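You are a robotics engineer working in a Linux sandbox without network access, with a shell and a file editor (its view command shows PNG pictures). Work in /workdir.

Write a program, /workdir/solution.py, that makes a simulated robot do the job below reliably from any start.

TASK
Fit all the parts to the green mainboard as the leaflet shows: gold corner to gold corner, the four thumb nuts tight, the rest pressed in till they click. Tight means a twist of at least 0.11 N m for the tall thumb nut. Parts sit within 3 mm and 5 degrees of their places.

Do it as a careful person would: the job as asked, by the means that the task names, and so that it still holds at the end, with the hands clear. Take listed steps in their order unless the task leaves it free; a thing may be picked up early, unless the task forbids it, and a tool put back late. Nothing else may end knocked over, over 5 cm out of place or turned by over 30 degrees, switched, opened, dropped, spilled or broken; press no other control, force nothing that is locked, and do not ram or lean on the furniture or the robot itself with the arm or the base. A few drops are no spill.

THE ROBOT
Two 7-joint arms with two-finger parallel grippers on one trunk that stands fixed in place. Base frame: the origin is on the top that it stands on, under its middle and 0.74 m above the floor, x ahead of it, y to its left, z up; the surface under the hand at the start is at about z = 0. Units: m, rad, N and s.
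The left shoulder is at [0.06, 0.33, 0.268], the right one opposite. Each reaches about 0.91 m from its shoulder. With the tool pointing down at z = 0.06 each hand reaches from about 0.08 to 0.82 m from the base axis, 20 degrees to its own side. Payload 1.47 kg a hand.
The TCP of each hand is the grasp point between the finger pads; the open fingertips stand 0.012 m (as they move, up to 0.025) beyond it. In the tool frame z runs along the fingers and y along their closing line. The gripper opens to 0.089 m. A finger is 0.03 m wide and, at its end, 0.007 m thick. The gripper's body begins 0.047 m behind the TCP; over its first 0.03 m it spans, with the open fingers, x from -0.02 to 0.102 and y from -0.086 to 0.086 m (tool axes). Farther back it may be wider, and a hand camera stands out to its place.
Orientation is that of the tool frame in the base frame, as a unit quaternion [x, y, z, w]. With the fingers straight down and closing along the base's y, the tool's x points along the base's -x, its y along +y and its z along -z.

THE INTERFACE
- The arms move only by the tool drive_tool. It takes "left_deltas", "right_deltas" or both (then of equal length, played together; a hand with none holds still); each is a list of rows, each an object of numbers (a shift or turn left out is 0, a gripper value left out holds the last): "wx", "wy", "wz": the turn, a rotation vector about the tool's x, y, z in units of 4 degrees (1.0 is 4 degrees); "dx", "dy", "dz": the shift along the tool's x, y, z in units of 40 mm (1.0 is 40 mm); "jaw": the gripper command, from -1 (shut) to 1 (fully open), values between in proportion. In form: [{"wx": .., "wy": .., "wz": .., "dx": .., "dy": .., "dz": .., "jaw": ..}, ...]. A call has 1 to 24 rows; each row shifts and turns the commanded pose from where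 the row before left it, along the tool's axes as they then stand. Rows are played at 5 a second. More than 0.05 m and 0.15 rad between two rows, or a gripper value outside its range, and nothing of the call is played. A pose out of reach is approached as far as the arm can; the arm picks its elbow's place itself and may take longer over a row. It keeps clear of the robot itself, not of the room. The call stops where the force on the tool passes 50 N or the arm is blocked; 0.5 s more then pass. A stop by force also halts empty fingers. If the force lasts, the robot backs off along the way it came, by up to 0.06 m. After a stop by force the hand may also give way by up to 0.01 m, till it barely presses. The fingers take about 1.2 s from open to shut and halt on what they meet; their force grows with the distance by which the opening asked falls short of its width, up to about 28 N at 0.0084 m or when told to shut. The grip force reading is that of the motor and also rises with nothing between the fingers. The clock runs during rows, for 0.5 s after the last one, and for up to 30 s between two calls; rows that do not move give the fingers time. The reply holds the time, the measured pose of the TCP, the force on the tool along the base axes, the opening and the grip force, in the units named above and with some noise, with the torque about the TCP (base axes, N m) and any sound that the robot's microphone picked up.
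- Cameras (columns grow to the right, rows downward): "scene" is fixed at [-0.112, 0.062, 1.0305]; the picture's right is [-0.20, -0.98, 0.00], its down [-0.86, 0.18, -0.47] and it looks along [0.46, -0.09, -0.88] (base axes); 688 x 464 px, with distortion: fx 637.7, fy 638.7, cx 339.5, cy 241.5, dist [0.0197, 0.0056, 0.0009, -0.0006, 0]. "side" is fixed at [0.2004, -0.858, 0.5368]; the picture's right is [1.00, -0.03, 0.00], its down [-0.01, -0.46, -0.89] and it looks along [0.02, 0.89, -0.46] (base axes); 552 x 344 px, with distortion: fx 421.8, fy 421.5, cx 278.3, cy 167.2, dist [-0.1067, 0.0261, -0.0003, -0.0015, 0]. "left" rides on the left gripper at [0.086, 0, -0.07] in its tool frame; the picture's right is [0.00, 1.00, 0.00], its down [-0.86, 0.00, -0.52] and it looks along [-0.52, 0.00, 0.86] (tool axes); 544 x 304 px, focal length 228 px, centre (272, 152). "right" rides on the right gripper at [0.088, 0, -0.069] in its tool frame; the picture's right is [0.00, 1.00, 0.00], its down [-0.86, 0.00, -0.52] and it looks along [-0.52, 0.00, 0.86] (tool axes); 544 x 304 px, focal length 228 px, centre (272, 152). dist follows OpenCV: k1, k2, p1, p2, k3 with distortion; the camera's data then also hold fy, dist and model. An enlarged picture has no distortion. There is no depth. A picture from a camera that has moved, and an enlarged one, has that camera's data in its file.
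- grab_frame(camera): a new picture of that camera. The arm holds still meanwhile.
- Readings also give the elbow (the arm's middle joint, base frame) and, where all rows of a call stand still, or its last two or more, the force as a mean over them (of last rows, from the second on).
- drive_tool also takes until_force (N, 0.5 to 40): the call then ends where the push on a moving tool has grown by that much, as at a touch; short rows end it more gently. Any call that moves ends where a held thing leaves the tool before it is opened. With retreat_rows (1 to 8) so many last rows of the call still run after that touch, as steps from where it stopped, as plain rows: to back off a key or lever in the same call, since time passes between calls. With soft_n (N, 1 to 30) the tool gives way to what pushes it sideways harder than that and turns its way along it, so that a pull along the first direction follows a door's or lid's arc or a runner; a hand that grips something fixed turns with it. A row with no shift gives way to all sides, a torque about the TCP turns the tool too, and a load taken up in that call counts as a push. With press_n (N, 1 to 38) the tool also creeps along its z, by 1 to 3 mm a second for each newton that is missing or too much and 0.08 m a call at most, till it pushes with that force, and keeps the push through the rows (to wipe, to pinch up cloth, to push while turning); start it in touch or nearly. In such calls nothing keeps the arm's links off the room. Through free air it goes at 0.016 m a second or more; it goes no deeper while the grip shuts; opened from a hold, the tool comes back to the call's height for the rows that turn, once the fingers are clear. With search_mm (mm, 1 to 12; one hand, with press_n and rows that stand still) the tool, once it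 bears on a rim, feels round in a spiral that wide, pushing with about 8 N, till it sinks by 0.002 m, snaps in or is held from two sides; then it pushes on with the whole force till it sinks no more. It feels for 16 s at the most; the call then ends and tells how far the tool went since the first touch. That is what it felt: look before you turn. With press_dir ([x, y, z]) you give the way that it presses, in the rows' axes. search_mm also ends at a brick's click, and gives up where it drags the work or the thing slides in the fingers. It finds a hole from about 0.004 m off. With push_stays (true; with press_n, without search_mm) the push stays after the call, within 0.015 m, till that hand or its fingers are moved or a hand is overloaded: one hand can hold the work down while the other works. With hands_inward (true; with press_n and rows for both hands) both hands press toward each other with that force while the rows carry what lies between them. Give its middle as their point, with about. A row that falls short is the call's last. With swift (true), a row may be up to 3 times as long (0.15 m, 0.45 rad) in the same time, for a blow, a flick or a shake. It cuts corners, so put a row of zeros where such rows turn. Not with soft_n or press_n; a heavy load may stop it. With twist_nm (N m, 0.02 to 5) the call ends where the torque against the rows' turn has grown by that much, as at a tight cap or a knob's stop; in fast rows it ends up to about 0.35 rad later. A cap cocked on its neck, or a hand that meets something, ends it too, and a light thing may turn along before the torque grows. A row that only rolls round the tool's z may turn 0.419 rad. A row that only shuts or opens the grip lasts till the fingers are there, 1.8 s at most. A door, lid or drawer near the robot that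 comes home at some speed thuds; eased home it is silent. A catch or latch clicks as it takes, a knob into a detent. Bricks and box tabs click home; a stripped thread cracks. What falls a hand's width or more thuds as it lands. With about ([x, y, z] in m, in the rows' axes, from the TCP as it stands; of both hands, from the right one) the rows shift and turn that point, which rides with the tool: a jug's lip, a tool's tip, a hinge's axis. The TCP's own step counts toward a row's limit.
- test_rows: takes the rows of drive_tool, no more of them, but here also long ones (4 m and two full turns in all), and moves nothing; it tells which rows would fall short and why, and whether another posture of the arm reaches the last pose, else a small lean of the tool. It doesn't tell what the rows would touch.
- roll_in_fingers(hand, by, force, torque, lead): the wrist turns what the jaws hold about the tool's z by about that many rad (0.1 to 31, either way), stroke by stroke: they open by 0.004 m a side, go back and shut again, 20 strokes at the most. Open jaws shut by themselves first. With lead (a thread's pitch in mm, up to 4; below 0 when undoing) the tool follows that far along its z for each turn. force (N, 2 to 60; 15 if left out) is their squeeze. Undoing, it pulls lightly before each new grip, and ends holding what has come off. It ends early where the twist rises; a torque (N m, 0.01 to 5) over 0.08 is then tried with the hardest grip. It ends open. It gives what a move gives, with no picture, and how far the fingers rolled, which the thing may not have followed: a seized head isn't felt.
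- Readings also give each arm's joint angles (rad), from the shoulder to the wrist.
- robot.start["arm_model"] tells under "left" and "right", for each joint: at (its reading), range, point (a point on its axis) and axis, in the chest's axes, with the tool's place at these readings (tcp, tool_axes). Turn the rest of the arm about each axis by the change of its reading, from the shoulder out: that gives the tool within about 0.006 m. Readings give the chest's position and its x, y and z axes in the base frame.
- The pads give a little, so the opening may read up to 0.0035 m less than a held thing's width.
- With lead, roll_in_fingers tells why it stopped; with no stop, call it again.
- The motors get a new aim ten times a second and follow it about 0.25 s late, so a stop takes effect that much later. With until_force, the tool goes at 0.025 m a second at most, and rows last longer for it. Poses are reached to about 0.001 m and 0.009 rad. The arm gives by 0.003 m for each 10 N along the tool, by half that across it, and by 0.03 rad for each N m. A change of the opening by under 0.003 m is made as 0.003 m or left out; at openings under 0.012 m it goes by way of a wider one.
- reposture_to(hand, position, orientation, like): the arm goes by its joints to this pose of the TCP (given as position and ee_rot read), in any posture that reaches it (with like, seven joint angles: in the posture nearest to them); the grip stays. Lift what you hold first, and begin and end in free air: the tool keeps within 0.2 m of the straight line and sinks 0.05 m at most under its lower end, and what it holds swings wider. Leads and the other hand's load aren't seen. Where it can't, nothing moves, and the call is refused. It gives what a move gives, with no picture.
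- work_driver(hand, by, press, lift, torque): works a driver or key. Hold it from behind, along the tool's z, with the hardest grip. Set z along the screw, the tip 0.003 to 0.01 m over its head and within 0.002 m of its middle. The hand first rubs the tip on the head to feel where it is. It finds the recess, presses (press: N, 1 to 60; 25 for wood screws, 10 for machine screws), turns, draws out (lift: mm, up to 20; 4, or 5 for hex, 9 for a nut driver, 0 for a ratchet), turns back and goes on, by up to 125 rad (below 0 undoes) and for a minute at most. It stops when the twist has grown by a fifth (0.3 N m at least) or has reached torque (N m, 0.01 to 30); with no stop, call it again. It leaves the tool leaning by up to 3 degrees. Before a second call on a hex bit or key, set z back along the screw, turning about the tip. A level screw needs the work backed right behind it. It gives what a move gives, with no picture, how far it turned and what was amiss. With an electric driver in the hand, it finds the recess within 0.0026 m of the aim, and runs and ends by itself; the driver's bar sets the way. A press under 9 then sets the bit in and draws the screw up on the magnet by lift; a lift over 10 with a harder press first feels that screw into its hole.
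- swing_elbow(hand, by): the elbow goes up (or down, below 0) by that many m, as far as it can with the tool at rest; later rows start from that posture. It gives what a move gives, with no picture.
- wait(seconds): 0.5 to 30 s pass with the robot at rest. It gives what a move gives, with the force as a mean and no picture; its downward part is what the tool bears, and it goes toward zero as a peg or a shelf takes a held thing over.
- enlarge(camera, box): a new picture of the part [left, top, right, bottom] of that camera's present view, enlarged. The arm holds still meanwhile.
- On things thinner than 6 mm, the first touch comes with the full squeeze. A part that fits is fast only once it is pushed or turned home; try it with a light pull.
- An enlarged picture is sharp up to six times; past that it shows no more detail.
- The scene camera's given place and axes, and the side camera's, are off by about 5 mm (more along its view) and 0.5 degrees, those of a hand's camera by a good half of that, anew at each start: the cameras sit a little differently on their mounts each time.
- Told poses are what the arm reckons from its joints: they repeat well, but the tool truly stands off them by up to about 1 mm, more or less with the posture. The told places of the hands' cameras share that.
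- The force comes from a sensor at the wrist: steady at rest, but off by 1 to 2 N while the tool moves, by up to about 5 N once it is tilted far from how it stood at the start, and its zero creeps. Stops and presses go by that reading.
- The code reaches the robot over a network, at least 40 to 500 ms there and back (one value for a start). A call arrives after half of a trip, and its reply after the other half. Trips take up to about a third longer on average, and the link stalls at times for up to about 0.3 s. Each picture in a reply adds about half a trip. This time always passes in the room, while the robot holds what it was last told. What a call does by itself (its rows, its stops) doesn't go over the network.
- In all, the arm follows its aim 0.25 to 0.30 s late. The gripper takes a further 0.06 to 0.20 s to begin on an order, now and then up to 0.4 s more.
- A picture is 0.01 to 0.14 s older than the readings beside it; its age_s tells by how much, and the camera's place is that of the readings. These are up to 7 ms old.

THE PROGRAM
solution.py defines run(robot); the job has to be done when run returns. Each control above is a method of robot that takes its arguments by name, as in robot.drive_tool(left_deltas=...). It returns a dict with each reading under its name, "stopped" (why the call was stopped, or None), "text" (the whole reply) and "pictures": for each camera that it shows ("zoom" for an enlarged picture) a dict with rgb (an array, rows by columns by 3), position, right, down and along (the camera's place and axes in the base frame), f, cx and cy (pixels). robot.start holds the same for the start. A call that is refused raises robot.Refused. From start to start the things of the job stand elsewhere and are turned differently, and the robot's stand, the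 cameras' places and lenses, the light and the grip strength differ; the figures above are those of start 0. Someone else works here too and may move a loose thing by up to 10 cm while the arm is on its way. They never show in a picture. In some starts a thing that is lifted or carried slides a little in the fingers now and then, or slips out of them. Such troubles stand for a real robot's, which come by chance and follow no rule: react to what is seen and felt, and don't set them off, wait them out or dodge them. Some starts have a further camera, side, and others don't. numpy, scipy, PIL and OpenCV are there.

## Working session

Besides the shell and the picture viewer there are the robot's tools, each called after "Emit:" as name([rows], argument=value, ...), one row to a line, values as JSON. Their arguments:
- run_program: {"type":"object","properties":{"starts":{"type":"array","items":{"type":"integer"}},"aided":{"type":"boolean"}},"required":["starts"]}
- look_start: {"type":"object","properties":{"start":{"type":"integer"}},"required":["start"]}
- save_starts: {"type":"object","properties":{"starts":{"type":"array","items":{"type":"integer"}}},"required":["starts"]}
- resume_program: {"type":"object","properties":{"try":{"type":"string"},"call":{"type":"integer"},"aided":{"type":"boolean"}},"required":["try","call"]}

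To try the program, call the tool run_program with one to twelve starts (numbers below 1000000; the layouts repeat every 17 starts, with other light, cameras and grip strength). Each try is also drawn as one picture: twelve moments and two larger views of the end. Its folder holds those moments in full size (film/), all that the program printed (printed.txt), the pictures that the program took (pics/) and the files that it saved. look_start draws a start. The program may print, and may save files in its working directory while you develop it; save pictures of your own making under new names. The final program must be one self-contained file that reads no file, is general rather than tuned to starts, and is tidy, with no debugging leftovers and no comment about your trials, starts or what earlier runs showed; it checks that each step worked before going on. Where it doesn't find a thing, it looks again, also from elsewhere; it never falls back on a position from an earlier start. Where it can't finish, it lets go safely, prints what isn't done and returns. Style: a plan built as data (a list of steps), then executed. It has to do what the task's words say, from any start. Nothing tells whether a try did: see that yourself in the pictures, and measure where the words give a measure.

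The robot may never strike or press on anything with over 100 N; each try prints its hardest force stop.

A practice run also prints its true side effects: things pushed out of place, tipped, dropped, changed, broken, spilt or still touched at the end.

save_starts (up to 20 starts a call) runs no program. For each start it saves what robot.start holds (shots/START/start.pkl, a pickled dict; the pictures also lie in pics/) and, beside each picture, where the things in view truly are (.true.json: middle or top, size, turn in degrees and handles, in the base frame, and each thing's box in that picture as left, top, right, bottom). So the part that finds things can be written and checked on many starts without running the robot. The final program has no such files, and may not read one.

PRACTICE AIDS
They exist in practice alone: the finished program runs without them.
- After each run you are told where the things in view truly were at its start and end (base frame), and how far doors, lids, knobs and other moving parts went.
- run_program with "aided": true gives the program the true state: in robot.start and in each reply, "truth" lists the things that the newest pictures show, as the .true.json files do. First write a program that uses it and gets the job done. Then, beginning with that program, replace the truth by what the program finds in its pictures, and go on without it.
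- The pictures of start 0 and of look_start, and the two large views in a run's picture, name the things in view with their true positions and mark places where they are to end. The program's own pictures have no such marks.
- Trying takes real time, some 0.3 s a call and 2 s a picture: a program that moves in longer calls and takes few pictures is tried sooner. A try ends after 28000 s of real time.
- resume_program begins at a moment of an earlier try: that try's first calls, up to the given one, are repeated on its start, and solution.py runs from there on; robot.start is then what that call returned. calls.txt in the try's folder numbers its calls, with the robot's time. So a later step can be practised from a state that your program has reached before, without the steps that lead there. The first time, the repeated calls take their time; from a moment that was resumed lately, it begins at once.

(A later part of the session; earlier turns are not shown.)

```bash
cd /workdir; cat src/70_grasps.py
```

```text
# ---------------------------------------------------------------------------
# Choosing how to hold a part
# ---------------------------------------------------------------------------

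MOST_LEAN = {"lay": 16, "press": 16, "click": 46, "screw": 46}
HAND_OVER_COST, MOVING_COST = 3.0, 8.5


@dataclass(eq=False)
class Approach:
    """Grasps that share one attitude R of the tool, in the part's frame.

    The part takes up the span between the jaws; if they come askew it may turn and give way
    down to the least width. For each grasp there is the TCP's place, the cost of its weakness,
    and how far off the part's upright axis the pads bear.
    """
    R: np.ndarray
    span: float
    least: float
    places: np.ndarray
    costs: np.ndarray
    levers: np.ndarray

    @property
    def askew(self):
        return self.span > self.least + 0.01

    @property
    def likeliest(self):
        return pose(self.R, self.places[self.costs.argmin()])

    def feelers(self, width, which):
        """For each of these grasps, the points of the fingers that are likeliest to meet something."""
        return self.places[which, None] + finger_points(width) @ self.R.T


@dataclass
class Grasp:
    """G is the tool's pose in the part's frame.

    For each of the sites that it was chosen for, it has the arm's posture and the opening
    with which the jaws come or go.
    """
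    cost: float
    hand: Hand
    approach: Approach
    G: np.ndarray
    sites: list
    joints: list
    openings: list

    @property
    def span(self):
        return self.approach.span


def lattice(*ticks):
    return np.stack(np.meshgrid(*ticks), -1).reshape(-1, len(ticks))


def lean(R):
    """The angle of the tool's z from straight down."""
    return np.degrees(np.arccos(np.clip(-R[2, 2], -1, 1)))


def opening_for(span, margin):
    return float(np.clip(span + 2 * margin, 13.0, FULL_OPENING))


@lru_cache(None)
def finger_points(width):
    w, t = width / 2, tip(width)
    return np.vstack([lattice(np.linspace(-PAD_HALF, PAD_HALF, 5), [-w - 7, -w, w, w + 7], [t]),
                      lattice([-PAD_HALF, PAD_HALF], [-w - 3.5, w + 3.5], t - np.array([8, 18, 30, 41])),
                      lattice([-8, 8], [-w - 13.5, w + 13.5], [t - 8])])


def flat_approaches(kind, solid, axis, skew):
    """The approaches to one pair of faces of a solid, from all round, turned by the skew."""
    grip = Shape([solid])
    plane, half = np.delete(np.eye(3), axis, 0), np.delete(grip.half[0], axis)
    edge, across = (half < 1) | [grip.round[0], False], np.eye(3)[axis] * grip.half[0]
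    face = lattice(*([0.0] if is_edge else np.linspace(-h, h, 21) for h, is_edge in zip(half, edge)))
    inside = np.where(edge, 99, half - np.abs(face)).min(1)
    steps = np.clip(half / 5, 1.0, 6.0)
    tips = lattice(*(s * np.arange(-((h + 17) // s), (h + 17) // s + 1) for h, s in zip(half, steps)))
    y = skew[:, axis]
    span, face = 2 * np.abs(y) @ grip.half[0], grip.mid[0] + face @ plane
    tips, t = grip.mid[0] + tips @ plane @ skew.T, tip(span)
    pads = lattice(np.linspace(-1, 1, 6) * (PAD_HALF + 1.5), [-span / 2 - 1, span / 2 + 1],
                   t + 1.5 - np.r_[0:30:2.5, 30:70:7])
    for angle in np.radians(np.arange(0, 360, 15)):
        z = skew @ (np.cos(angle) * plane[0] + np.sin(angle) * plane[1])
        R = np.stack([np.cross(y, z), y, z], 1)
        depth, aside = ((tips @ e)[:, None] - face @ e for e in (z, R[:, 0]))
        within = np.minimum(np.minimum(depth, 41 - depth) - abs(across @ z),
                            PAD_HALF - np.abs(aside) - abs(across @ R[:, 0]))
        bite = 2 * np.minimum(within, inside).max(1)
        keep = np.flatnonzero((bite > 2.9) & (depth.max(1) < t + 40))
        keep = keep[kind.body.nearness((tips[keep] - t * z)[:, None] + pads @ R.T, 1.0).min(1) > 0.9]
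        share = (within[keep] > 0) / (within[keep] > 0).sum(1, keepdims=True)
        middle = share @ face
        spread = np.sqrt(np.abs(share @ dot(face, face) - dot(middle, middle))) + 1
        costs = ((5.5 / bite[keep]) ** 2 + np.abs(dot(share, aside[keep])) / 40 + dot(share, depth[keep]) / 20
                 + kind.mass * length(middle - kind.body.centre) / spread)
        if len(keep):
            yield Approach(R, span, grip.extent[axis], tips[keep] - t * z, costs, length(middle[:, :2]))


@lru_cache(None)
def approaches(kind, askew=0):
    """All the ways to hold a part of this kind, with the jaws square or so many degrees askew."""
    found = []
    for rank, (solid, axis) in enumerate(kind.grips):
        spins = [rotation(Z, a) for a in range(0, 180 if solid[7] else 1, 15)]
        axes = [e for e in np.delete(np.eye(3), axis, 0) if not (solid[7] and e[2])]
        skews = [rotation(e, a) for e in axes for a in (-askew, askew)] if askew else [np.eye(3)]
        flat = [a for skew in skews for a in flat_approaches(kind, solid, axis, skew)]
        for a, S in itertools.product(flat, spins):
            spun = replace(a, places=(a.places @ S.T).astype(np.float32), costs=a.costs + 0.15 * rank)
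            found += [replace(spun, R=S @ a.R @ rotation(Z, flip)) for flip in (0, 180)]
    return found


def crowding(fixed, loose=3.0):
    """The cost of passing at these gaps by things that are fixed and by things that can yield."""
    cost = 0.25 * np.maximum(2.5 - fixed, 0) ** 2 + 0.2 * np.maximum(3 - loose, 0) ** 2
    return np.where((fixed > 0.2) & (loose > -4), cost + 3 * np.maximum(1 - fixed, 0), np.inf)


class Site:
    """A pose T of a part, and what it costs to have the fingers round the part there."""

    def __init__(self, bench, parts, T, margins, arms):
        self.parts, self.T, self.margins, self.arms, self.estimates = parts, T, margins, arms, {}
        self.fixed = bench.things(parts + bench.loose())
        self.loose = [(p.kind.body, p.pose) for p in bench.loose() if p not in parts]

    def reach(self, hand, G, opening):
        """The hand's posture for the grasp G and its cost, if it can come there."""
        T, partner = self.T @ G, hand.other.shoulder
        found = hand.posture(T, tool=NO_TOOL, partner=partner)
        if found and hand.gate(T @ shift(z=-STANDOFF), found[0], -T[:3, 2], gripper(opening).balls, partner):
            return found[0], found[1] / 2
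        return None, np.inf

    def arm(self, hand, approach):
        """About what the hand's posture costs for any of the approach's grasps."""
        key = (hand, *(self.T[:3, :3] @ approach.R + 0.00123).round(2).ravel())
        if key not in self.arms:
            self.arms[key] = self.reach(hand, approach.likeliest, opening_for(approach.span, self.margins[0]))[1]
        return self.arms[key]

    def rough(self, approach, which=slice(None)):
        """A quick estimate of the cost for each of these grasps of the approach."""
        if approach not in self.estimates:
            up = self.T[2, :3]
            low = self.T[2, 3] + approach.places @ up + (gripper(approach.span).wire @ (up @ approach.R)).min()
            self.estimates[approach] = costs = crowding(low)
            above = np.isfinite(costs)
            if above.any():
                points = apply(self.T, approach.feelers(opening_for(approach.span, self.margins[-1]), above))
                costs[above] += crowding(*(nearness(points, things, 3.0).min(1) for things in (self.fixed, self.loose)))
        return self.estimates[approach][which]

    def cost(self, width, T):
        fixed = gap(gripper(width), T, self.fixed)
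        return float(crowding(fixed, gap(gripper(width), T, self.loose) if fixed > 0 else 0))

    def exact(self, G, span):
        """The cost of the grasp G with the opening that suits it best, and that opening."""
        T, best = self.T @ G, (np.inf, 0.0)
        shut = self.cost(span, T)
        for rank, margin in enumerate(self.margins):
            opening, cost, tightness = opening_for(span, margin), shut, 0.4 * rank ** 2
            for back in (0, 15, 40):
                if cost + tightness < best[0]:
                    cost = max(cost, self.cost(opening, T @ shift(z=-back)))
            best = min(best, (cost + tightness, opening))
        return best


class Sharing:
    """What it costs to have the fingers round a part that the other hand holds too, by G."""

    def __init__(self, G, span):
        self.G, self.span = G, span

    def reach(self, hand, G, opening):
        return None, 0.0

    def arm(self, hand, approach):
        """The cost of the two grippers' bodies being close."""
        body = gripper(20).balls[:, 2] < -60
        own, other = (moved_balls(T, gripper(20))[body] for T in (approach.likeliest, self.G))
        room = apart(own[:, :3], own[:, 3], other[:, :3], other[:, 3])
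        return max(30 - room, 0) / 20 if room > 0 else np.inf

    def rough(self, approach, which):
        return crowding(np.minimum(*(
            nearness(approach.feelers(approach.span + own, which), [(fingers(self.span + 10 - own), self.G)], 4.0).min(1)
            for own in (0, 10))) - 1)

    def exact(self, G, span):
        least = 4.0
        for back, (A, a, B, b) in itertools.product((0, 20), ((G, span, self.G, self.span), (self.G, self.span, G, span))):
            if least > 1:
                least = gap(gripper(opening_for(a, 5)), A @ shift(z=-back), [(gripper(b), B)], least)
        return float(crowding(least - 1)), opening_for(span, 5)


def grasping(hand, approach, costs, sites):
    """The option of using one of the approach's grasps at all of these sites."""
    for site in sites:
        yield costs.min()
        costs = costs + site.arm(hand, approach)
        yield costs.min()
        which = np.flatnonzero(costs < costs.min() + 6)
        which = which[::1 + len(which) // 150] if isinstance(site, Sharing) else which
        before, costs = costs, np.full(len(costs), np.inf)
        costs[which] = before[which] + site.rough(approach, which)

    def in_full(i):
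        G, cost, openings = pose(approach.R, approach.places[i]), costs[i], []
        for site in sites:
            yield cost
            extra, opening = site.exact(G, approach.span)
            cost, openings = cost + extra, openings + [opening]
        yield cost
        joints, efforts = zip(*(site.reach(hand, G, opening) for site, opening in zip(sites, openings)))
        if sum(efforts) < np.inf:
            yield Grasp(cost, hand, approach, G, sites, joints, openings)

    yield from best_first(in_full(i) for i in np.argsort(costs)[:6])


def seats(bench, step):
    """The poses in which the part is in its place."""
    ways = step.kind.symmetry or 12
    return [bench.board @ shift(*step.seat) @ turn(Z, 360 * k / ways) for k in range(ways)]


def seat_sites(bench, parts, step):
    arms = {}
    return [Site(bench, parts, T, (4.5, 2.5), arms) for T in seats(bench, step)]


def seating_costs(approach, step, leeway=0):
    """What each of the approach's grasps costs for putting the part into its socket.

    Under a push, a part tips easily if the jaws close along its plug.
    """
    angle = lean(approach.R)
    tipping = 3 * abs(approach.R[:, 1] @ step.kind.blade) * (step.fastening == "click")
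    return approach.costs + approach.levers / 12 + tipping + (
        (angle / 30) ** 2 if angle < MOST_LEAN[step.fastening] + leeway else np.inf)


def upright_grasps(hand, step, sites):
    """For each depth, the best upright grasps with which the hand can seat the part, and their costs."""
    for a in approaches(step.kind):
        if lean(a.R) < 1:
            site = min(sites, key=lambda s: s.arm(hand, a))
            costs = seating_costs(a, step) + site.rough(a) + site.arm(hand, a)
            depths = a.places[:, 2].round(1)
            for depth in np.unique(depths[costs < costs.min() + 2])[::-2]:
                i = np.where(depths == depth, costs, np.inf).argmin()
                yield costs[i], Sharing(pose(a.R, a.places[i]), a.span)


def plan_pick(bench, parts, step, whim):
    """The best grasp for picking one of the parts up, so that one hand or the other can seat it.

    Failing that, it is a grasp with which to move the part to a better place.
    Whim is how far chance has a say, so that what has failed is not just done again.
    """
    sites = [Site(bench, [part], part.pose, (6.0, 3.5, 2.0), {}) for part in parts]
    sockets = seat_sites(bench, parts, step)
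    moving_cost = MOVING_COST + 3 * max(part.moves for part in parts)
    takers = lru_cache(None)(lambda hand: list(upright_grasps(hand.other, step, sockets)))

    def passing(hand, site, a, costs):
        yield costs.min()
        yield from best_first(grasping(hand, a, costs + cost, [site, sharing]) for cost, sharing in takers(hand)
                              if abs(a.R[:, 1] @ sharing.G[:3, 1]) % 0.999 < 0.01)

    def picking(site, a):
        base = 0.8 * (lean(site.T[:3, :3] @ a.R) / 45) ** 2 + whim * bench.rng.random()
        direct, indirect, moving = (base + costs for costs in (
            seating_costs(a, step), a.costs + HAND_OVER_COST, a.costs + moving_cost))
        cheapest = moving if a.askew else np.minimum(direct, indirect)
        yield cheapest.min()
        yield (cheapest + site.rough(a)).min()
        options = [grasping(hand, a, moving, [site]) for hand in bench.hands]
        for hand in bench.hands * (not a.askew):
            options += [grasping(hand, a, direct, [site, socket]) for socket in sockets]
            options += [passing(hand, site, a, indirect)]
        yield from best_first(options)

    def coming(askew):
        extra = askew / 20
        yield (moving_cost + extra) * (askew > 0)
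        yield from best_first(picking(site, replace(a, costs=a.costs + extra))
                              for site in sites for a in approaches(step.kind, askew)
                              if lean(site.T[:3, :3] @ a.R) < 76)

    return choose(map(coming, (0, 12, 24, 36)), moving_cost + 15)


def plan_seating(hand, step):
    """How the hand can seat its part as it holds it now, if it can."""
    G = inverse(hand.hold)
    held = Approach(G[:3, :3], hand.span, hand.span, G[None, :3, 3], np.zeros(1), np.zeros(1))
    return choose(grasping(hand, held, seating_costs(held, step, 8), [site])
                  for site in seat_sites(hand.bench, [hand.held], step))


def plan_taking(giver, step):
    """The best grasp with which the other hand can take the part over and seat it."""
    sharing, sites = Sharing(inverse(giver.hold), giver.span), seat_sites(giver.bench, [giver.held], step)
    return choose(grasping(giver.other, a, seating_costs(a, step), [sharing, site])
                  for a in approaches(step.kind) if lean(a.R) < MOST_LEAN[step.fastening] for site in sites)
```

```bash
cd /workdir; cat src/80_handling.py src/85_fitting.py src/90_run.py
```

```text
# ---------------------------------------------------------------------------
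# Picking parts up, handing them over and putting them down
# ---------------------------------------------------------------------------

def frame_size(kind):
    return max(85.0, 1.5 * kind.shape.radius + 30)


def clarity(part, T, views, others):
    """How well the pictures bear out what they show of the part, which the fingers may half hide."""
    edges, colours, seen = judge(part.kind.shape, T, views, others)
    return edges * np.sqrt(colours) * min(1.0, seen / 0.25)


def confirm(hand, part):
    """Take a last look at the part before reaching for it."""
    shape, others = part.kind.shape, hand.bench.things([part])
    view = photograph(hand.bench, hand, part.centre, frame_size(part.kind))
    T = fit(shape, part.pose, [view], (0.8, 0.8, 0.3, 1, 1, 1), (1.5, 1.0, 0.6, 0.4), others)
    change = apply(T, shape.centre) - part.centre
    say('CONFIRM', f'{clarity(part, T, [view], others):.2f}', np.array(judge(shape, T, [view], others)), change)  # DEV
    if judge(shape, T, [view], others)[2] > 0.25:
        if clarity(part, T, [view], others) < PLAUSIBLE or length(change) > 3:
            hand.bench.lose(part)
            raise Setback(f"the {part.kind.name} is no longer as it was seen")
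        part.pose = shift(*change[:2]) @ part.pose


def close_on(hand, part, grasp):
    """Slide the open fingers round the part and take it.

    If it is only to be moved, any firm hold will do.
    """
    T, least, casual = part.pose @ grasp.G, grasp.approach.least, len(grasp.sites) == 1
    if hand.advance(T):
        hand.set_opening(0)
        if (0.6 * least if casual else least - 3.5) < hand.width < grasp.span + 2.5 + 5 * casual:
            x, _, z = (inverse(hand.pose) @ T)[:3, 3]
            hand.held, hand.hold, hand.setbacks = part, shift(x, 0, z) @ inverse(grasp.G), 0
            hand.span = hand.width if casual else grasp.span
            return
        part.misses += hand.width < 2
    hand.let_go(grasp.openings[0])
    if part.misses > 1 and part is not hand.other.held:
        hand.bench.lose(part, mirage=True)
    raise Setback(f"the fingers did not get round the {part.kind.name}")


def pick_up(grasp):
    hand, site = grasp.hand, grasp.sites[0]
    part, hover = site.parts[0], site.T @ grasp.G @ shift(z=-STANDOFF)
    hand.set_opening(grasp.openings[0])
    hand.enter(hover, grasp.joints[0], -hover[:3, 2])
    hand.advance(hover)
    confirm(hand, part)
    close_on(hand, part, grasp)
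    hand.slide(shift(z=14) @ hand.aim, step=3.0, rest=0)
    open_above = all(gap(shape, shift(z=z) @ T, site.fixed) > 0.5 for z in (15, 35, 55)
                     for shape, T in ((gripper(grasp.span), hand.pose), (part.kind.body, part.pose)))
    hand.withdraw(30, Z if open_above else None)


def inspect(hand, views, thorough):
    """Tell from the pictures how the hand holds its part."""
    part, others = hand.held, hand.bench.things([hand.held])
    shape, pivot = part.kind.shape, hand.pose @ shift(z=tip(hand.span) - 6)
    play = (2.2, 0.8, 2.2, 2, 6, 3)
    T = fit(shape, part.pose, views, play, (2.0, 1.3, 0.8, 0.5), others, pivot)
    first = clarity(part, T, views, others)  # DEV
    if thorough and part.kind is BEEPER:
        spun = [fit(shape, T @ turn(Z, a), views, play, others=others, pivot=pivot) for a in range(30, 180, 30)]
        T = max([T] + spun, key=lambda P: clarity(part, P, views, others) + 0.04 * (P is T))
    if thorough or clarity(part, T, views, others) < SURE:
        T = polish(shape, T, views, others, hand.bench.rng, play, pivot=pivot)[1]
    if clarity(part, T, views, others) < SURE:
        T = polish(shape, T, views, others, hand.bench.rng, (6, 0.8, 6, 2, 18, 8), 40, pivot)[1]
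    T = fit(shape, T, views, play, (0.6, 0.4, 0.35), others, pivot, 400)
    say('INSPECT', f'{first:.2f} {clarity(part, T, views, others):.2f}', [np.array(judge(shape, T, [v], others)) for v in views], 'moved', apply(inverse(pivot) @ T @ inverse(part.pose), pivot[:3, 3]), np.degrees(pivot[:3, :3].T @ rotvec(T[:3, :3] @ part.pose[:3, :3].T)), bf(T), NN[0])  # DEV
    if clarity(part, T, views, others) < PLAUSIBLE:
        raise Setback(f"the {part.kind.name} cannot be made out in the fingers")
    part.pose, hand.hold = T, inverse(hand.pose) @ T


def both_views(bench, part):
    return [photograph(bench, hand, part.centre, frame_size(part.kind)) for hand in bench.hands]


def meeting(giver, grasp):
    """Where to hold the part for the other hand's grasp: its pose M, and both arms' postures."""
    bench, taker, own = giver.bench, giver.other, inverse(giver.hold)
    across = unit(own[:3, 2] - grasp.G[:3, 2]) * (1 if giver.side == "left" else -1)
    level = Rotation.align_vectors([-Y], [across])[0].as_matrix()
    tool = gripper(grasp.openings[0]).balls

    def meeting_at(x, y, z, yaw, roll):
        R = rotation(Z, yaw) @ rotation(Y, roll) @ level
        M = pose(R, (x, y, z)) @ shift(*-giver.held.kind.body.centre)
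        over_board = TRAY.distance(apply(inverse(bench.board), (x, y, 20))) < 30
        cost = (sum((lean(M @ G) / 70) ** 2 for G in (own, grasp.G)) + abs(yaw) / 150 + abs(y) / 500
                + z / 300 + 0.8 * over_board + 0.3 * bench.rng.random())
        yield cost
        first = giver.posture(M @ own, partner=taker.shoulder, room=CLEARANCE)
        yield cost + first[1] / 2 if first else np.inf
        T, partner = M @ grasp.G, giver.balls(first[0])
        second = taker.posture(T, None, tool, giver.balls(first[0], NO_TOOL), CLEARANCE)
        gate = second and taker.gate(T @ shift(z=-STANDOFF), second[0], -T[:3, 2], tool, partner)
        cost += (first[1] + second[1]) / 2 if gate else np.inf
        for effort, extra in ((0, 0.0), (30, 0.5)):
            yield cost + extra
            if giver.route(first[0], effort, taker.shoulder) and taker.route(gate[1], effort, partner):
                yield SimpleNamespace(cost=cost + extra, M=M, giver=first[0], taker=second[0])

    best = choose(itertools.starmap(meeting_at, itertools.product(
        (260, 360), (-220, -110, 0, 110, 220), (150, 230), (-30, 0, 30), range(0, 360, 30))), 7.0)
    if best is None:
        raise Setback("the hands cannot meet")
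    say('MEET', f'{best.cost:.1f}', bf(best.M))  # DEV
    return best


def hand_over(giver, step, grasp):
    """Pass the part to the other hand."""
    bench, taker, part = giver.bench, giver.other, giver.held
    taker.stand_by()
    taker.set_opening(grasp.openings[0])
    place = meeting(giver, grasp)
    giver.enter(place.M @ inverse(giver.hold), place.giver, Z)
    hover = part.pose @ grasp.G @ shift(z=-STANDOFF)
    taker.enter(hover, place.taker, -hover[:3, 2])
    inspect(giver, both_views(bench, part), True)
    grasp = choose([grasping(taker, grasp.approach, seating_costs(grasp.approach, step),
                             [Sharing(inverse(giver.hold), giver.span), grasp.sites[1]])])
    if grasp is None:
        raise Setback(f"the {part.kind.name} has shifted in the fingers")
    taker.adjust(part.pose @ grasp.G @ shift(z=-35))
    inspect(giver, both_views(bench, part), False)
    close_on(taker, part, grasp)
    giver.let_go(opening_for(giver.span, 5))
    giver.stand_by()


def put_down(hand):
    """Lay the part down on a free and level patch of the bench, if possible within both hands' reach."""
    bench, part = hand.bench, hand.held
    body, things = part.kind.body, bench.things([part])
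    upright = hand.pose if lean(hand.pose) < 55 else turn(X, 180)
    disc = lattice(*[np.linspace(-1, 1, 9)] * 2) * (body.radius + 40)

    def laying(spot, level, yaw, cost):
        yield cost
        T = pose(rotation(Z, yaw) @ upright[:3, :3])
        points = np.vstack([apply(T @ hand.hold, body.wire), apply(T, fingers(hand.span).wire)])
        T[:3, 3] = spot - np.r_[apply(T @ hand.hold, body.centre)[:2], points[:, 2].min() - level - 1]
        above = shift(z=5) @ T
        room = min(gap(body, above @ hand.hold, things, 5.0), gap(gripper(hand.span + 16), above, things, 5.0))
        yield cost + 5 - room if room > 2 else np.inf
        found = hand.posture(shift(z=30) @ T, partner=hand.other.shoulder)
        cost += 5 - room + found[1] if found else np.inf
        yield cost
        second = hand.other.posture(shift(z=30) @ T @ turn(Z, 90), None, NO_TOOL, hand.shoulder)
        yield SimpleNamespace(cost=cost + (second[1] if second else 2), T=T, joints=found[0])

    options = []
    for spot in apply(bench.board, lattice(np.arange(-280, 456, 35), np.arange(-230, 111, 34), [0])):
        level, points = bench.level(spot), spot + np.c_[disc, 0 * disc[:, 0]]
        if spot[0] > 150 and level < 20:
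            blocked = nearness(points + (level + 6) * Z, things, 5.0) < 5
            edge = MAT.distance(apply(inverse(bench.board), points + 5 * Z)) * (level > 0) > 0
            weight = 1 / (length(disc) + 15) ** 2
            cost = (10 * weight @ (blocked | edge) / weight.sum() + abs(spot[1]) / 400
                    + part.moves * bench.rng.random())
            options += [laying(spot, level, yaw, cost + abs(yaw) / 400) for yaw in range(-135, 181, 45)]
    best = choose(options)
    if best is None:
        raise Setback(f"no place to put the {part.kind.name} down")
    say('LAY', f'{best.cost:.1f}', bf(best.T))  # DEV
    hand.enter(shift(z=30) @ best.T, best.joints, Z)
    hand.advance(shift(z=12) @ best.T)
    hand.advance(shift(z=-8) @ best.T, step=2.0, until_force=3.0)
    part.moves += 1
    hand.let_go(opening_for(hand.span, 8))


def fetch(bench, step, whim):
    """Find a part for the step and pick it up."""
    if bench.traces or not bench.loose(step.kind):
        search(bench, lambda: bench.missing(step.kind) == 0)
    parts = bench.loose(step.kind)
    if not parts:
        raise Setback(f"the {step.kind.name} is not to be found")
    grasp = len(parts) > 1 and plan_pick(bench, parts, step, whim)
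    part = grasp.sites[0].parts[0] if grasp else parts[bench.rng.integers(len(parts))]
    hand = grasp.hand if grasp else nearer_hand(bench, part.centre)
    hand.other.stand_by()
    examine(hand, part)
    if in_socket(bench, part, step):
        part.step = step
        return
    grasp = plan_pick(bench, [part], step, whim)
    if grasp is None:
        raise Setback(f"the fingers cannot get at the {part.kind.name}")
    say('PICK', grasp.hand.side, f'c{grasp.cost:.1f}', [type(s).__name__ for s in grasp.sites], f'tilt {lean(part.pose @ grasp.G):.0f}/{lean(grasp.G):.0f}', grasp.span, grasp.openings, apply(grasp.G, [0, 0, tip(grasp.span)]))  # DEV
    pick_up(grasp)
    if grasp.approach.askew:
        put_down(grasp.hand)
        raise Setback(f"the {part.kind.name} had to be moved to a place with more room")
# ---------------------------------------------------------------------------
# Putting parts into their sockets, and fastening them
# ---------------------------------------------------------------------------

TIGHT = 0.18
THREAD_PITCH = 0.8


def socket_depth(step):
    return step.kind.mouth - step.seat[2]


def misfit(bench, part, step):
    """How far the part is from its place: sideways, upward, and in degrees."""
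    seat = min(seats(bench, step), key=lambda T: angle_between(T, part.pose))
    offset = part.pose[:3, 3] - seat[:3, 3]
    angle = angle_between(seat, part.pose) if step.kind.symmetry else lean(-part.pose)
    return length(offset[:2]), offset[2], angle


def in_socket(bench, part, step):
    aside, high, angle = misfit(bench, part, step)
    return aside < 3 and -3 < high < max(socket_depth(step) - 1.5, 3.0) and angle < 12


def board_views(bench, part):
    """Both hands' pictures of the part, squared up with the board round it."""
    views, pivot = both_views(bench, part), shift(*part.pose[:2, 3], PCB_TOP)
    for view in views:
        T = fit(BOARD, bench.board, [view], (0.8, 0.8, 0.6, 0.15, 0.15, 0.15), (1.5, 1.0, 0.6, 0.4),
                [(p.kind.body, p.pose) for p in bench.parts], pivot, 2000)
        say('ANCHOR', apply(bench.board @ inverse(T), pivot[:3, 3]) - pivot[:3, 3], f'{angle_between(T, bench.board):.2f}')  # DEV
        view.T = bench.board @ inverse(T) @ view.T
    return views


def watch(hand, part, seat, joints):
    """Have the other hand's camera watch the part from the side as it goes down to the seat."""
    body = part.kind.body
    points = shuffled(body.wire[body.wire[:, 2] < body.low[2] + 16])[:20]
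    target = np.vstack([apply(part.pose, points), apply(shift(z=8) @ seat, points)])
    find_view(hand.other, target, frame_size(part.kind), [hand.pose @ LENS], 55, [part], 260.0,
              hand.balls_at(hand.joints, joints))


def push(hand, forces, floor):
    """Push down ever harder, to the floor at most, till there is a click; tell whether there was.

    A loaded arm gives way outward from its base, so the push leans toward the base.
    """
    clicks = hand.bench.clicks
    inward = unit((SHOULDER[hand.side] - hand.pose[:3, 3]) * [1, 1, 0])
    for force in forces:
        if hand.bench.clicks == clicks:
            way = 0.25 * force * inward - (max(hand.pose[2, 3] - floor, 0) + 0.7 * force + 3) * Z
            hand.slide(shift(*way) @ hand.aim, step=0.8, until_force=force)
            if distance(hand.aim, hand.pose) > 2:
                hand.slide(hand.pose, step=4.0)
    return hand.bench.clicks > clicks


def line_up(hand, point):
    """Nudge the hand sideways till its part is right over the point."""
    for _ in range(4):
        miss = (point - hand.held.pose[:3, 3])[:2]
        if length(miss) > 0.35:
            hand.advance(shift(*0.7 * miss) @ hand.aim, step=1.0)


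def insert(grasp, step):
    """Bring the held part into its socket, push it home if it is to click, and let go."""
    hand, site, depth = grasp.hand, grasp.sites[0], socket_depth(step)
    bench, part, seat = hand.bench, hand.held, site.T

    def over(height):
        return shift(z=height) @ seat @ inverse(hand.hold)

    hand.enter(over(depth + 15), grasp.joints[0], Z)
    watch(hand, part, seat, grasp.joints[0])
    inspect(hand, both_views(bench, part), True)
    opening = site.exact(inverse(hand.hold), hand.span)[1] or opening_for(hand.span, 2.5)
    hand.adjust(over(part.pose[2, 3] - seat[2, 3]))
    clicks = bench.clicks
    for attempt in range(5):
        hand.adjust(over(depth + 4))
        inspect(hand, board_views(bench, part), attempt > 0)
        hand.adjust(over(depth + 2), step=1.0)
        line_up(hand, seat[:3, 3] + bench.rng.normal(0, 0.2 * attempt, 3))
        hand.advance(shift(z=-depth - 8) @ hand.aim, step=0.8, until_force=6.0)
        say('DOWN', np.array(misfit(bench, part, step)), bf(part.pose), depth)  # DEV
        if step.fastening == "click":
            forces = (15, 22, 29)[:2 + (attempt > 1)] * int(misfit(bench, part, step)[0] < 2)
            part.fast = bench.clicks > clicks or push(hand, forces, over(0)[2, 3])
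            say('PUSHED', part.fast, np.array(misfit(bench, part, step)))  # DEV
            if part.fast:
                break
            inspect(hand, board_views(bench, part), True)
        if misfit(bench, part, step)[1] < max(depth - 2.2, 2.8):
            break
        hand.slide(shift(z=depth + 4 - misfit(bench, part, step)[1]) @ hand.aim, step=2.0)
    else:
        hand.withdraw(20, Z)
        raise Setback(f"the {part.kind.name} does not go in")
    part.step = step
    hand.let_go(opening)


def deliver(bench, step):
    """Take the part that a hand holds to its socket, by way of the other hand if need be."""
    for _ in range(2):
        hand = next(h for h in bench.hands if h.held)
        grasp = plan_seating(hand, step)
        if grasp:
            return insert(grasp, step)
        grasp = plan_taking(hand, step)
        if grasp is None:
            break
        say('TAKE', f'c{grasp.cost:.1f} tilt {lean(grasp.G):.0f}', grasp.span, apply(grasp.G, [0, 0, tip(grasp.span)]))  # DEV
        hand_over(hand, step, grasp)
    put_down(next(h for h in bench.hands if h.held))
    raise Setback(f"the {step.kind.name} has been put down, to be taken anew")


def come_over(bench, part, span, depth):
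    """Bring a hand over the seated part, upright; the hand, and its pose with the tips so deep."""
    body, seat = part.kind.body, seats(bench, part.step)[0]
    top = max(s[5] for s in body.solids if s[0] < 0 < s[1] and s[2] < 0 < s[3])
    seat = min(seats(bench, part.step), key=lambda T: angle_between(T, part.pose)) if part.kind.symmetry else seat
    site = Site(bench, [part], shift(z=misfit(bench, part, part.step)[1]) @ seat, (5.0,), {})
    long_way = np.eye(3)[body.extent[:2].argmax()]
    options = []
    for yaw, hand in itertools.product(range(0, 360, 30), bench.hands):
        R = rotation(Z, yaw) @ rotation(X, 180)
        a = Approach(R, span, span, np.array([[0, 0, top - depth + tip(span)]]), np.zeros(1), np.zeros(1))
        options.append(grasping(hand, a, a.costs + (span == 0) * (1 - abs(R[:, 1] @ long_way)), [site]))
    grasp = choose(options)
    if grasp is None:
        raise Setback(f"no hand can get at the seated {part.kind.name}")
    hand, T = grasp.hand, site.T @ grasp.G
    hand.set_opening(span and grasp.openings[0])
    hand.enter(shift(z=depth + 15) @ T, grasp.joints[0], Z)
    return hand, T


def press_home(bench, part):
    """Press on the part with the shut fingers till it clicks."""
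    hand, T = come_over(bench, part, 0.0, 0.0)
    clicks = bench.clicks
    hand.advance(shift(z=4) @ T)
    hand.advance(shift(z=-8) @ T, step=0.8, until_force=5.0)
    clicked = bench.clicks > clicks or push(hand, (15, 24, 34), T[2, 3] - max(misfit(bench, part, part.step)[1], 0))
    say('PRESSED', clicked, (inverse(T) @ hand.pose)[:3, 3])  # DEV
    hand.withdraw(STANDOFF, Z)
    return hand, clicked


def screw_down(bench, part):
    """Turn the nut till it is tight."""
    hand, T = come_over(bench, part, 20.0, 11.0)
    stops = []
    for _ in range(6 * hand.advance(T)):
        reply = bench.call("roll_in_fingers", hand=hand.side, by=25.0, torque=TIGHT, lead=THREAD_PITCH)
        hand.settle(reply, hand.pose)
        stops.append("torque asked" in (reply["stopped"] or ""))
        if stops[-2:] == [True, True] or reply["stopped"] and not stops[-1]:
            break
    hand.withdraw(STANDOFF, Z)
    return hand, stops[-2:] == [True, True]


def check(bench, part):
    """See that the part is still in its socket; tell how far it stands above its place."""
    shape, others, views = part.kind.shape, bench.things([part]), board_views(bench, part)
    seat = min(seats(bench, part.step), key=lambda T: angle_between(T, part.pose))
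    fits = [fit(shape, T, views, (1, 1, 1.5, 2, 2, 2), (1.5, 1.0, 0.6, 0.4), others) for T in (seat, part.pose)]
    part.pose = max(fits, key=lambda T: clarity(part, T, views, others))
    if clarity(part, part.pose, views, others) < SURE:
        part.pose = polish(shape, part.pose, views, others, bench.rng)[1]
    aside, high, angle = misfit(bench, part, part.step)
    say('CHECK', part.kind.name, f'{clarity(part, part.pose, views, others):.2f}', bf(part.pose), np.array([aside, high, angle]), part.fast, NN[0])  # DEV
    if clarity(part, part.pose, views, others) < PLAUSIBLE or not in_socket(bench, part, part.step):
        part.step, part.fast = None, False
        raise Setback(f"the {part.kind.name} does not sit in its place")
    return high if aside < 2.2 and angle < 4 else np.inf


def fasten(bench, part):
    """Make sure that the part is in its place, and fast.

    A part that does not click under the full push, and is right down, has clicked before.
    """
    fastening = part.step.fastening
    for attempt in range(4):
        high = check(bench, part)
        if high < 1.5 and (part.fast or fastening == "lay") or high < 0.8 and attempt and fastening != "screw":
            part.fast = True
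            return
        if attempt < 3:
            hand, fast = (screw_down if fastening == "screw" else press_home)(bench, part)
            part.fast |= fast
            watch(hand, part, part.pose, hand.joints)
    raise Setback(f"the {part.kind.name} does not go home")
# ---------------------------------------------------------------------------
# Carrying the plan out
# ---------------------------------------------------------------------------

ATTEMPTS = 8


def get_clear(bench, wholly):
    """After a setback, take the hands back into free air, or wholly out of the way."""
    for hand in bench.hands:
        hand.setbacks += 1
        with suppress(Setback):
            if hand.clearance(hand.joints[None])[0] < 0:
                hand.withdraw(20, Z if hand.held and not hand.other.held else None)
    for hand in bench.hands * wholly:
        with suppress(Setback):
            if not hand.held:
                hand.stand_by()


def fit_part(bench, step, attempt):
    """Take the step up from wherever it stands, and bring it to its end."""
    holder = next((hand for hand in bench.hands if hand.held), None)
    if holder and (holder.setbacks > 2 or holder.held.kind is not step.kind):
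        put_down(holder)
    if not any(hand.held for hand in bench.hands) and not any(p.step is step for p in bench.parts):
        fetch(bench, step, 0.5 * attempt)
    if any(hand.held for hand in bench.hands):
        deliver(bench, step)
    fasten(bench, next(p for p in bench.parts if p.step is step))


def persevere(bench, action):
    """Do the action, again after each setback; tell whether it was done."""
    for attempt in range(ATTEMPTS):
        try:
            action(attempt)
            return True
        except Setback as setback:
            print(f"setback: {setback}")
            say('SETBACK', setback, NN[0])  # DEV
            get_clear(bench, attempt > 0)
    return False


def carry_out(bench, steps):
    """Do the steps, picture by picture; what fails is tried again after its picture's other steps.

    Return the steps that are not done.
    """
    remaining = list(steps)
    for picture in sorted({step.picture for step in steps}):
        for _ in range(2):
            for step in [step for step in remaining if step.picture == picture]:
                mark(bench, PLAN.index(step))  # DEV
                if persevere(bench, partial(fit_part, bench, step)):
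                    remaining.remove(step)
        if any(step.picture == picture for step in remaining):
            if GO_ON: continue  # DEV
            break
    return remaining


def run(robot):
    bench, remaining = Bench(robot), PLAN
    BB[0] = bench  # DEV
    if persevere(bench, lambda attempt: get_bearings(bench)):
        persevere(bench, lambda attempt: search(bench, lambda: len(bench.parts) == len(PLAN)))
        remaining = carry_out(bench, PLAN)
    for hand in bench.hands:
        persevere(bench, lambda attempt: hand.held and put_down(hand))
    for hand in bench.hands:
        persevere(bench, lambda attempt: hand.stand_by())
    print("not done: " + ", ".join(step.kind.name for step in remaining) if remaining else "all parts are fitted")
```

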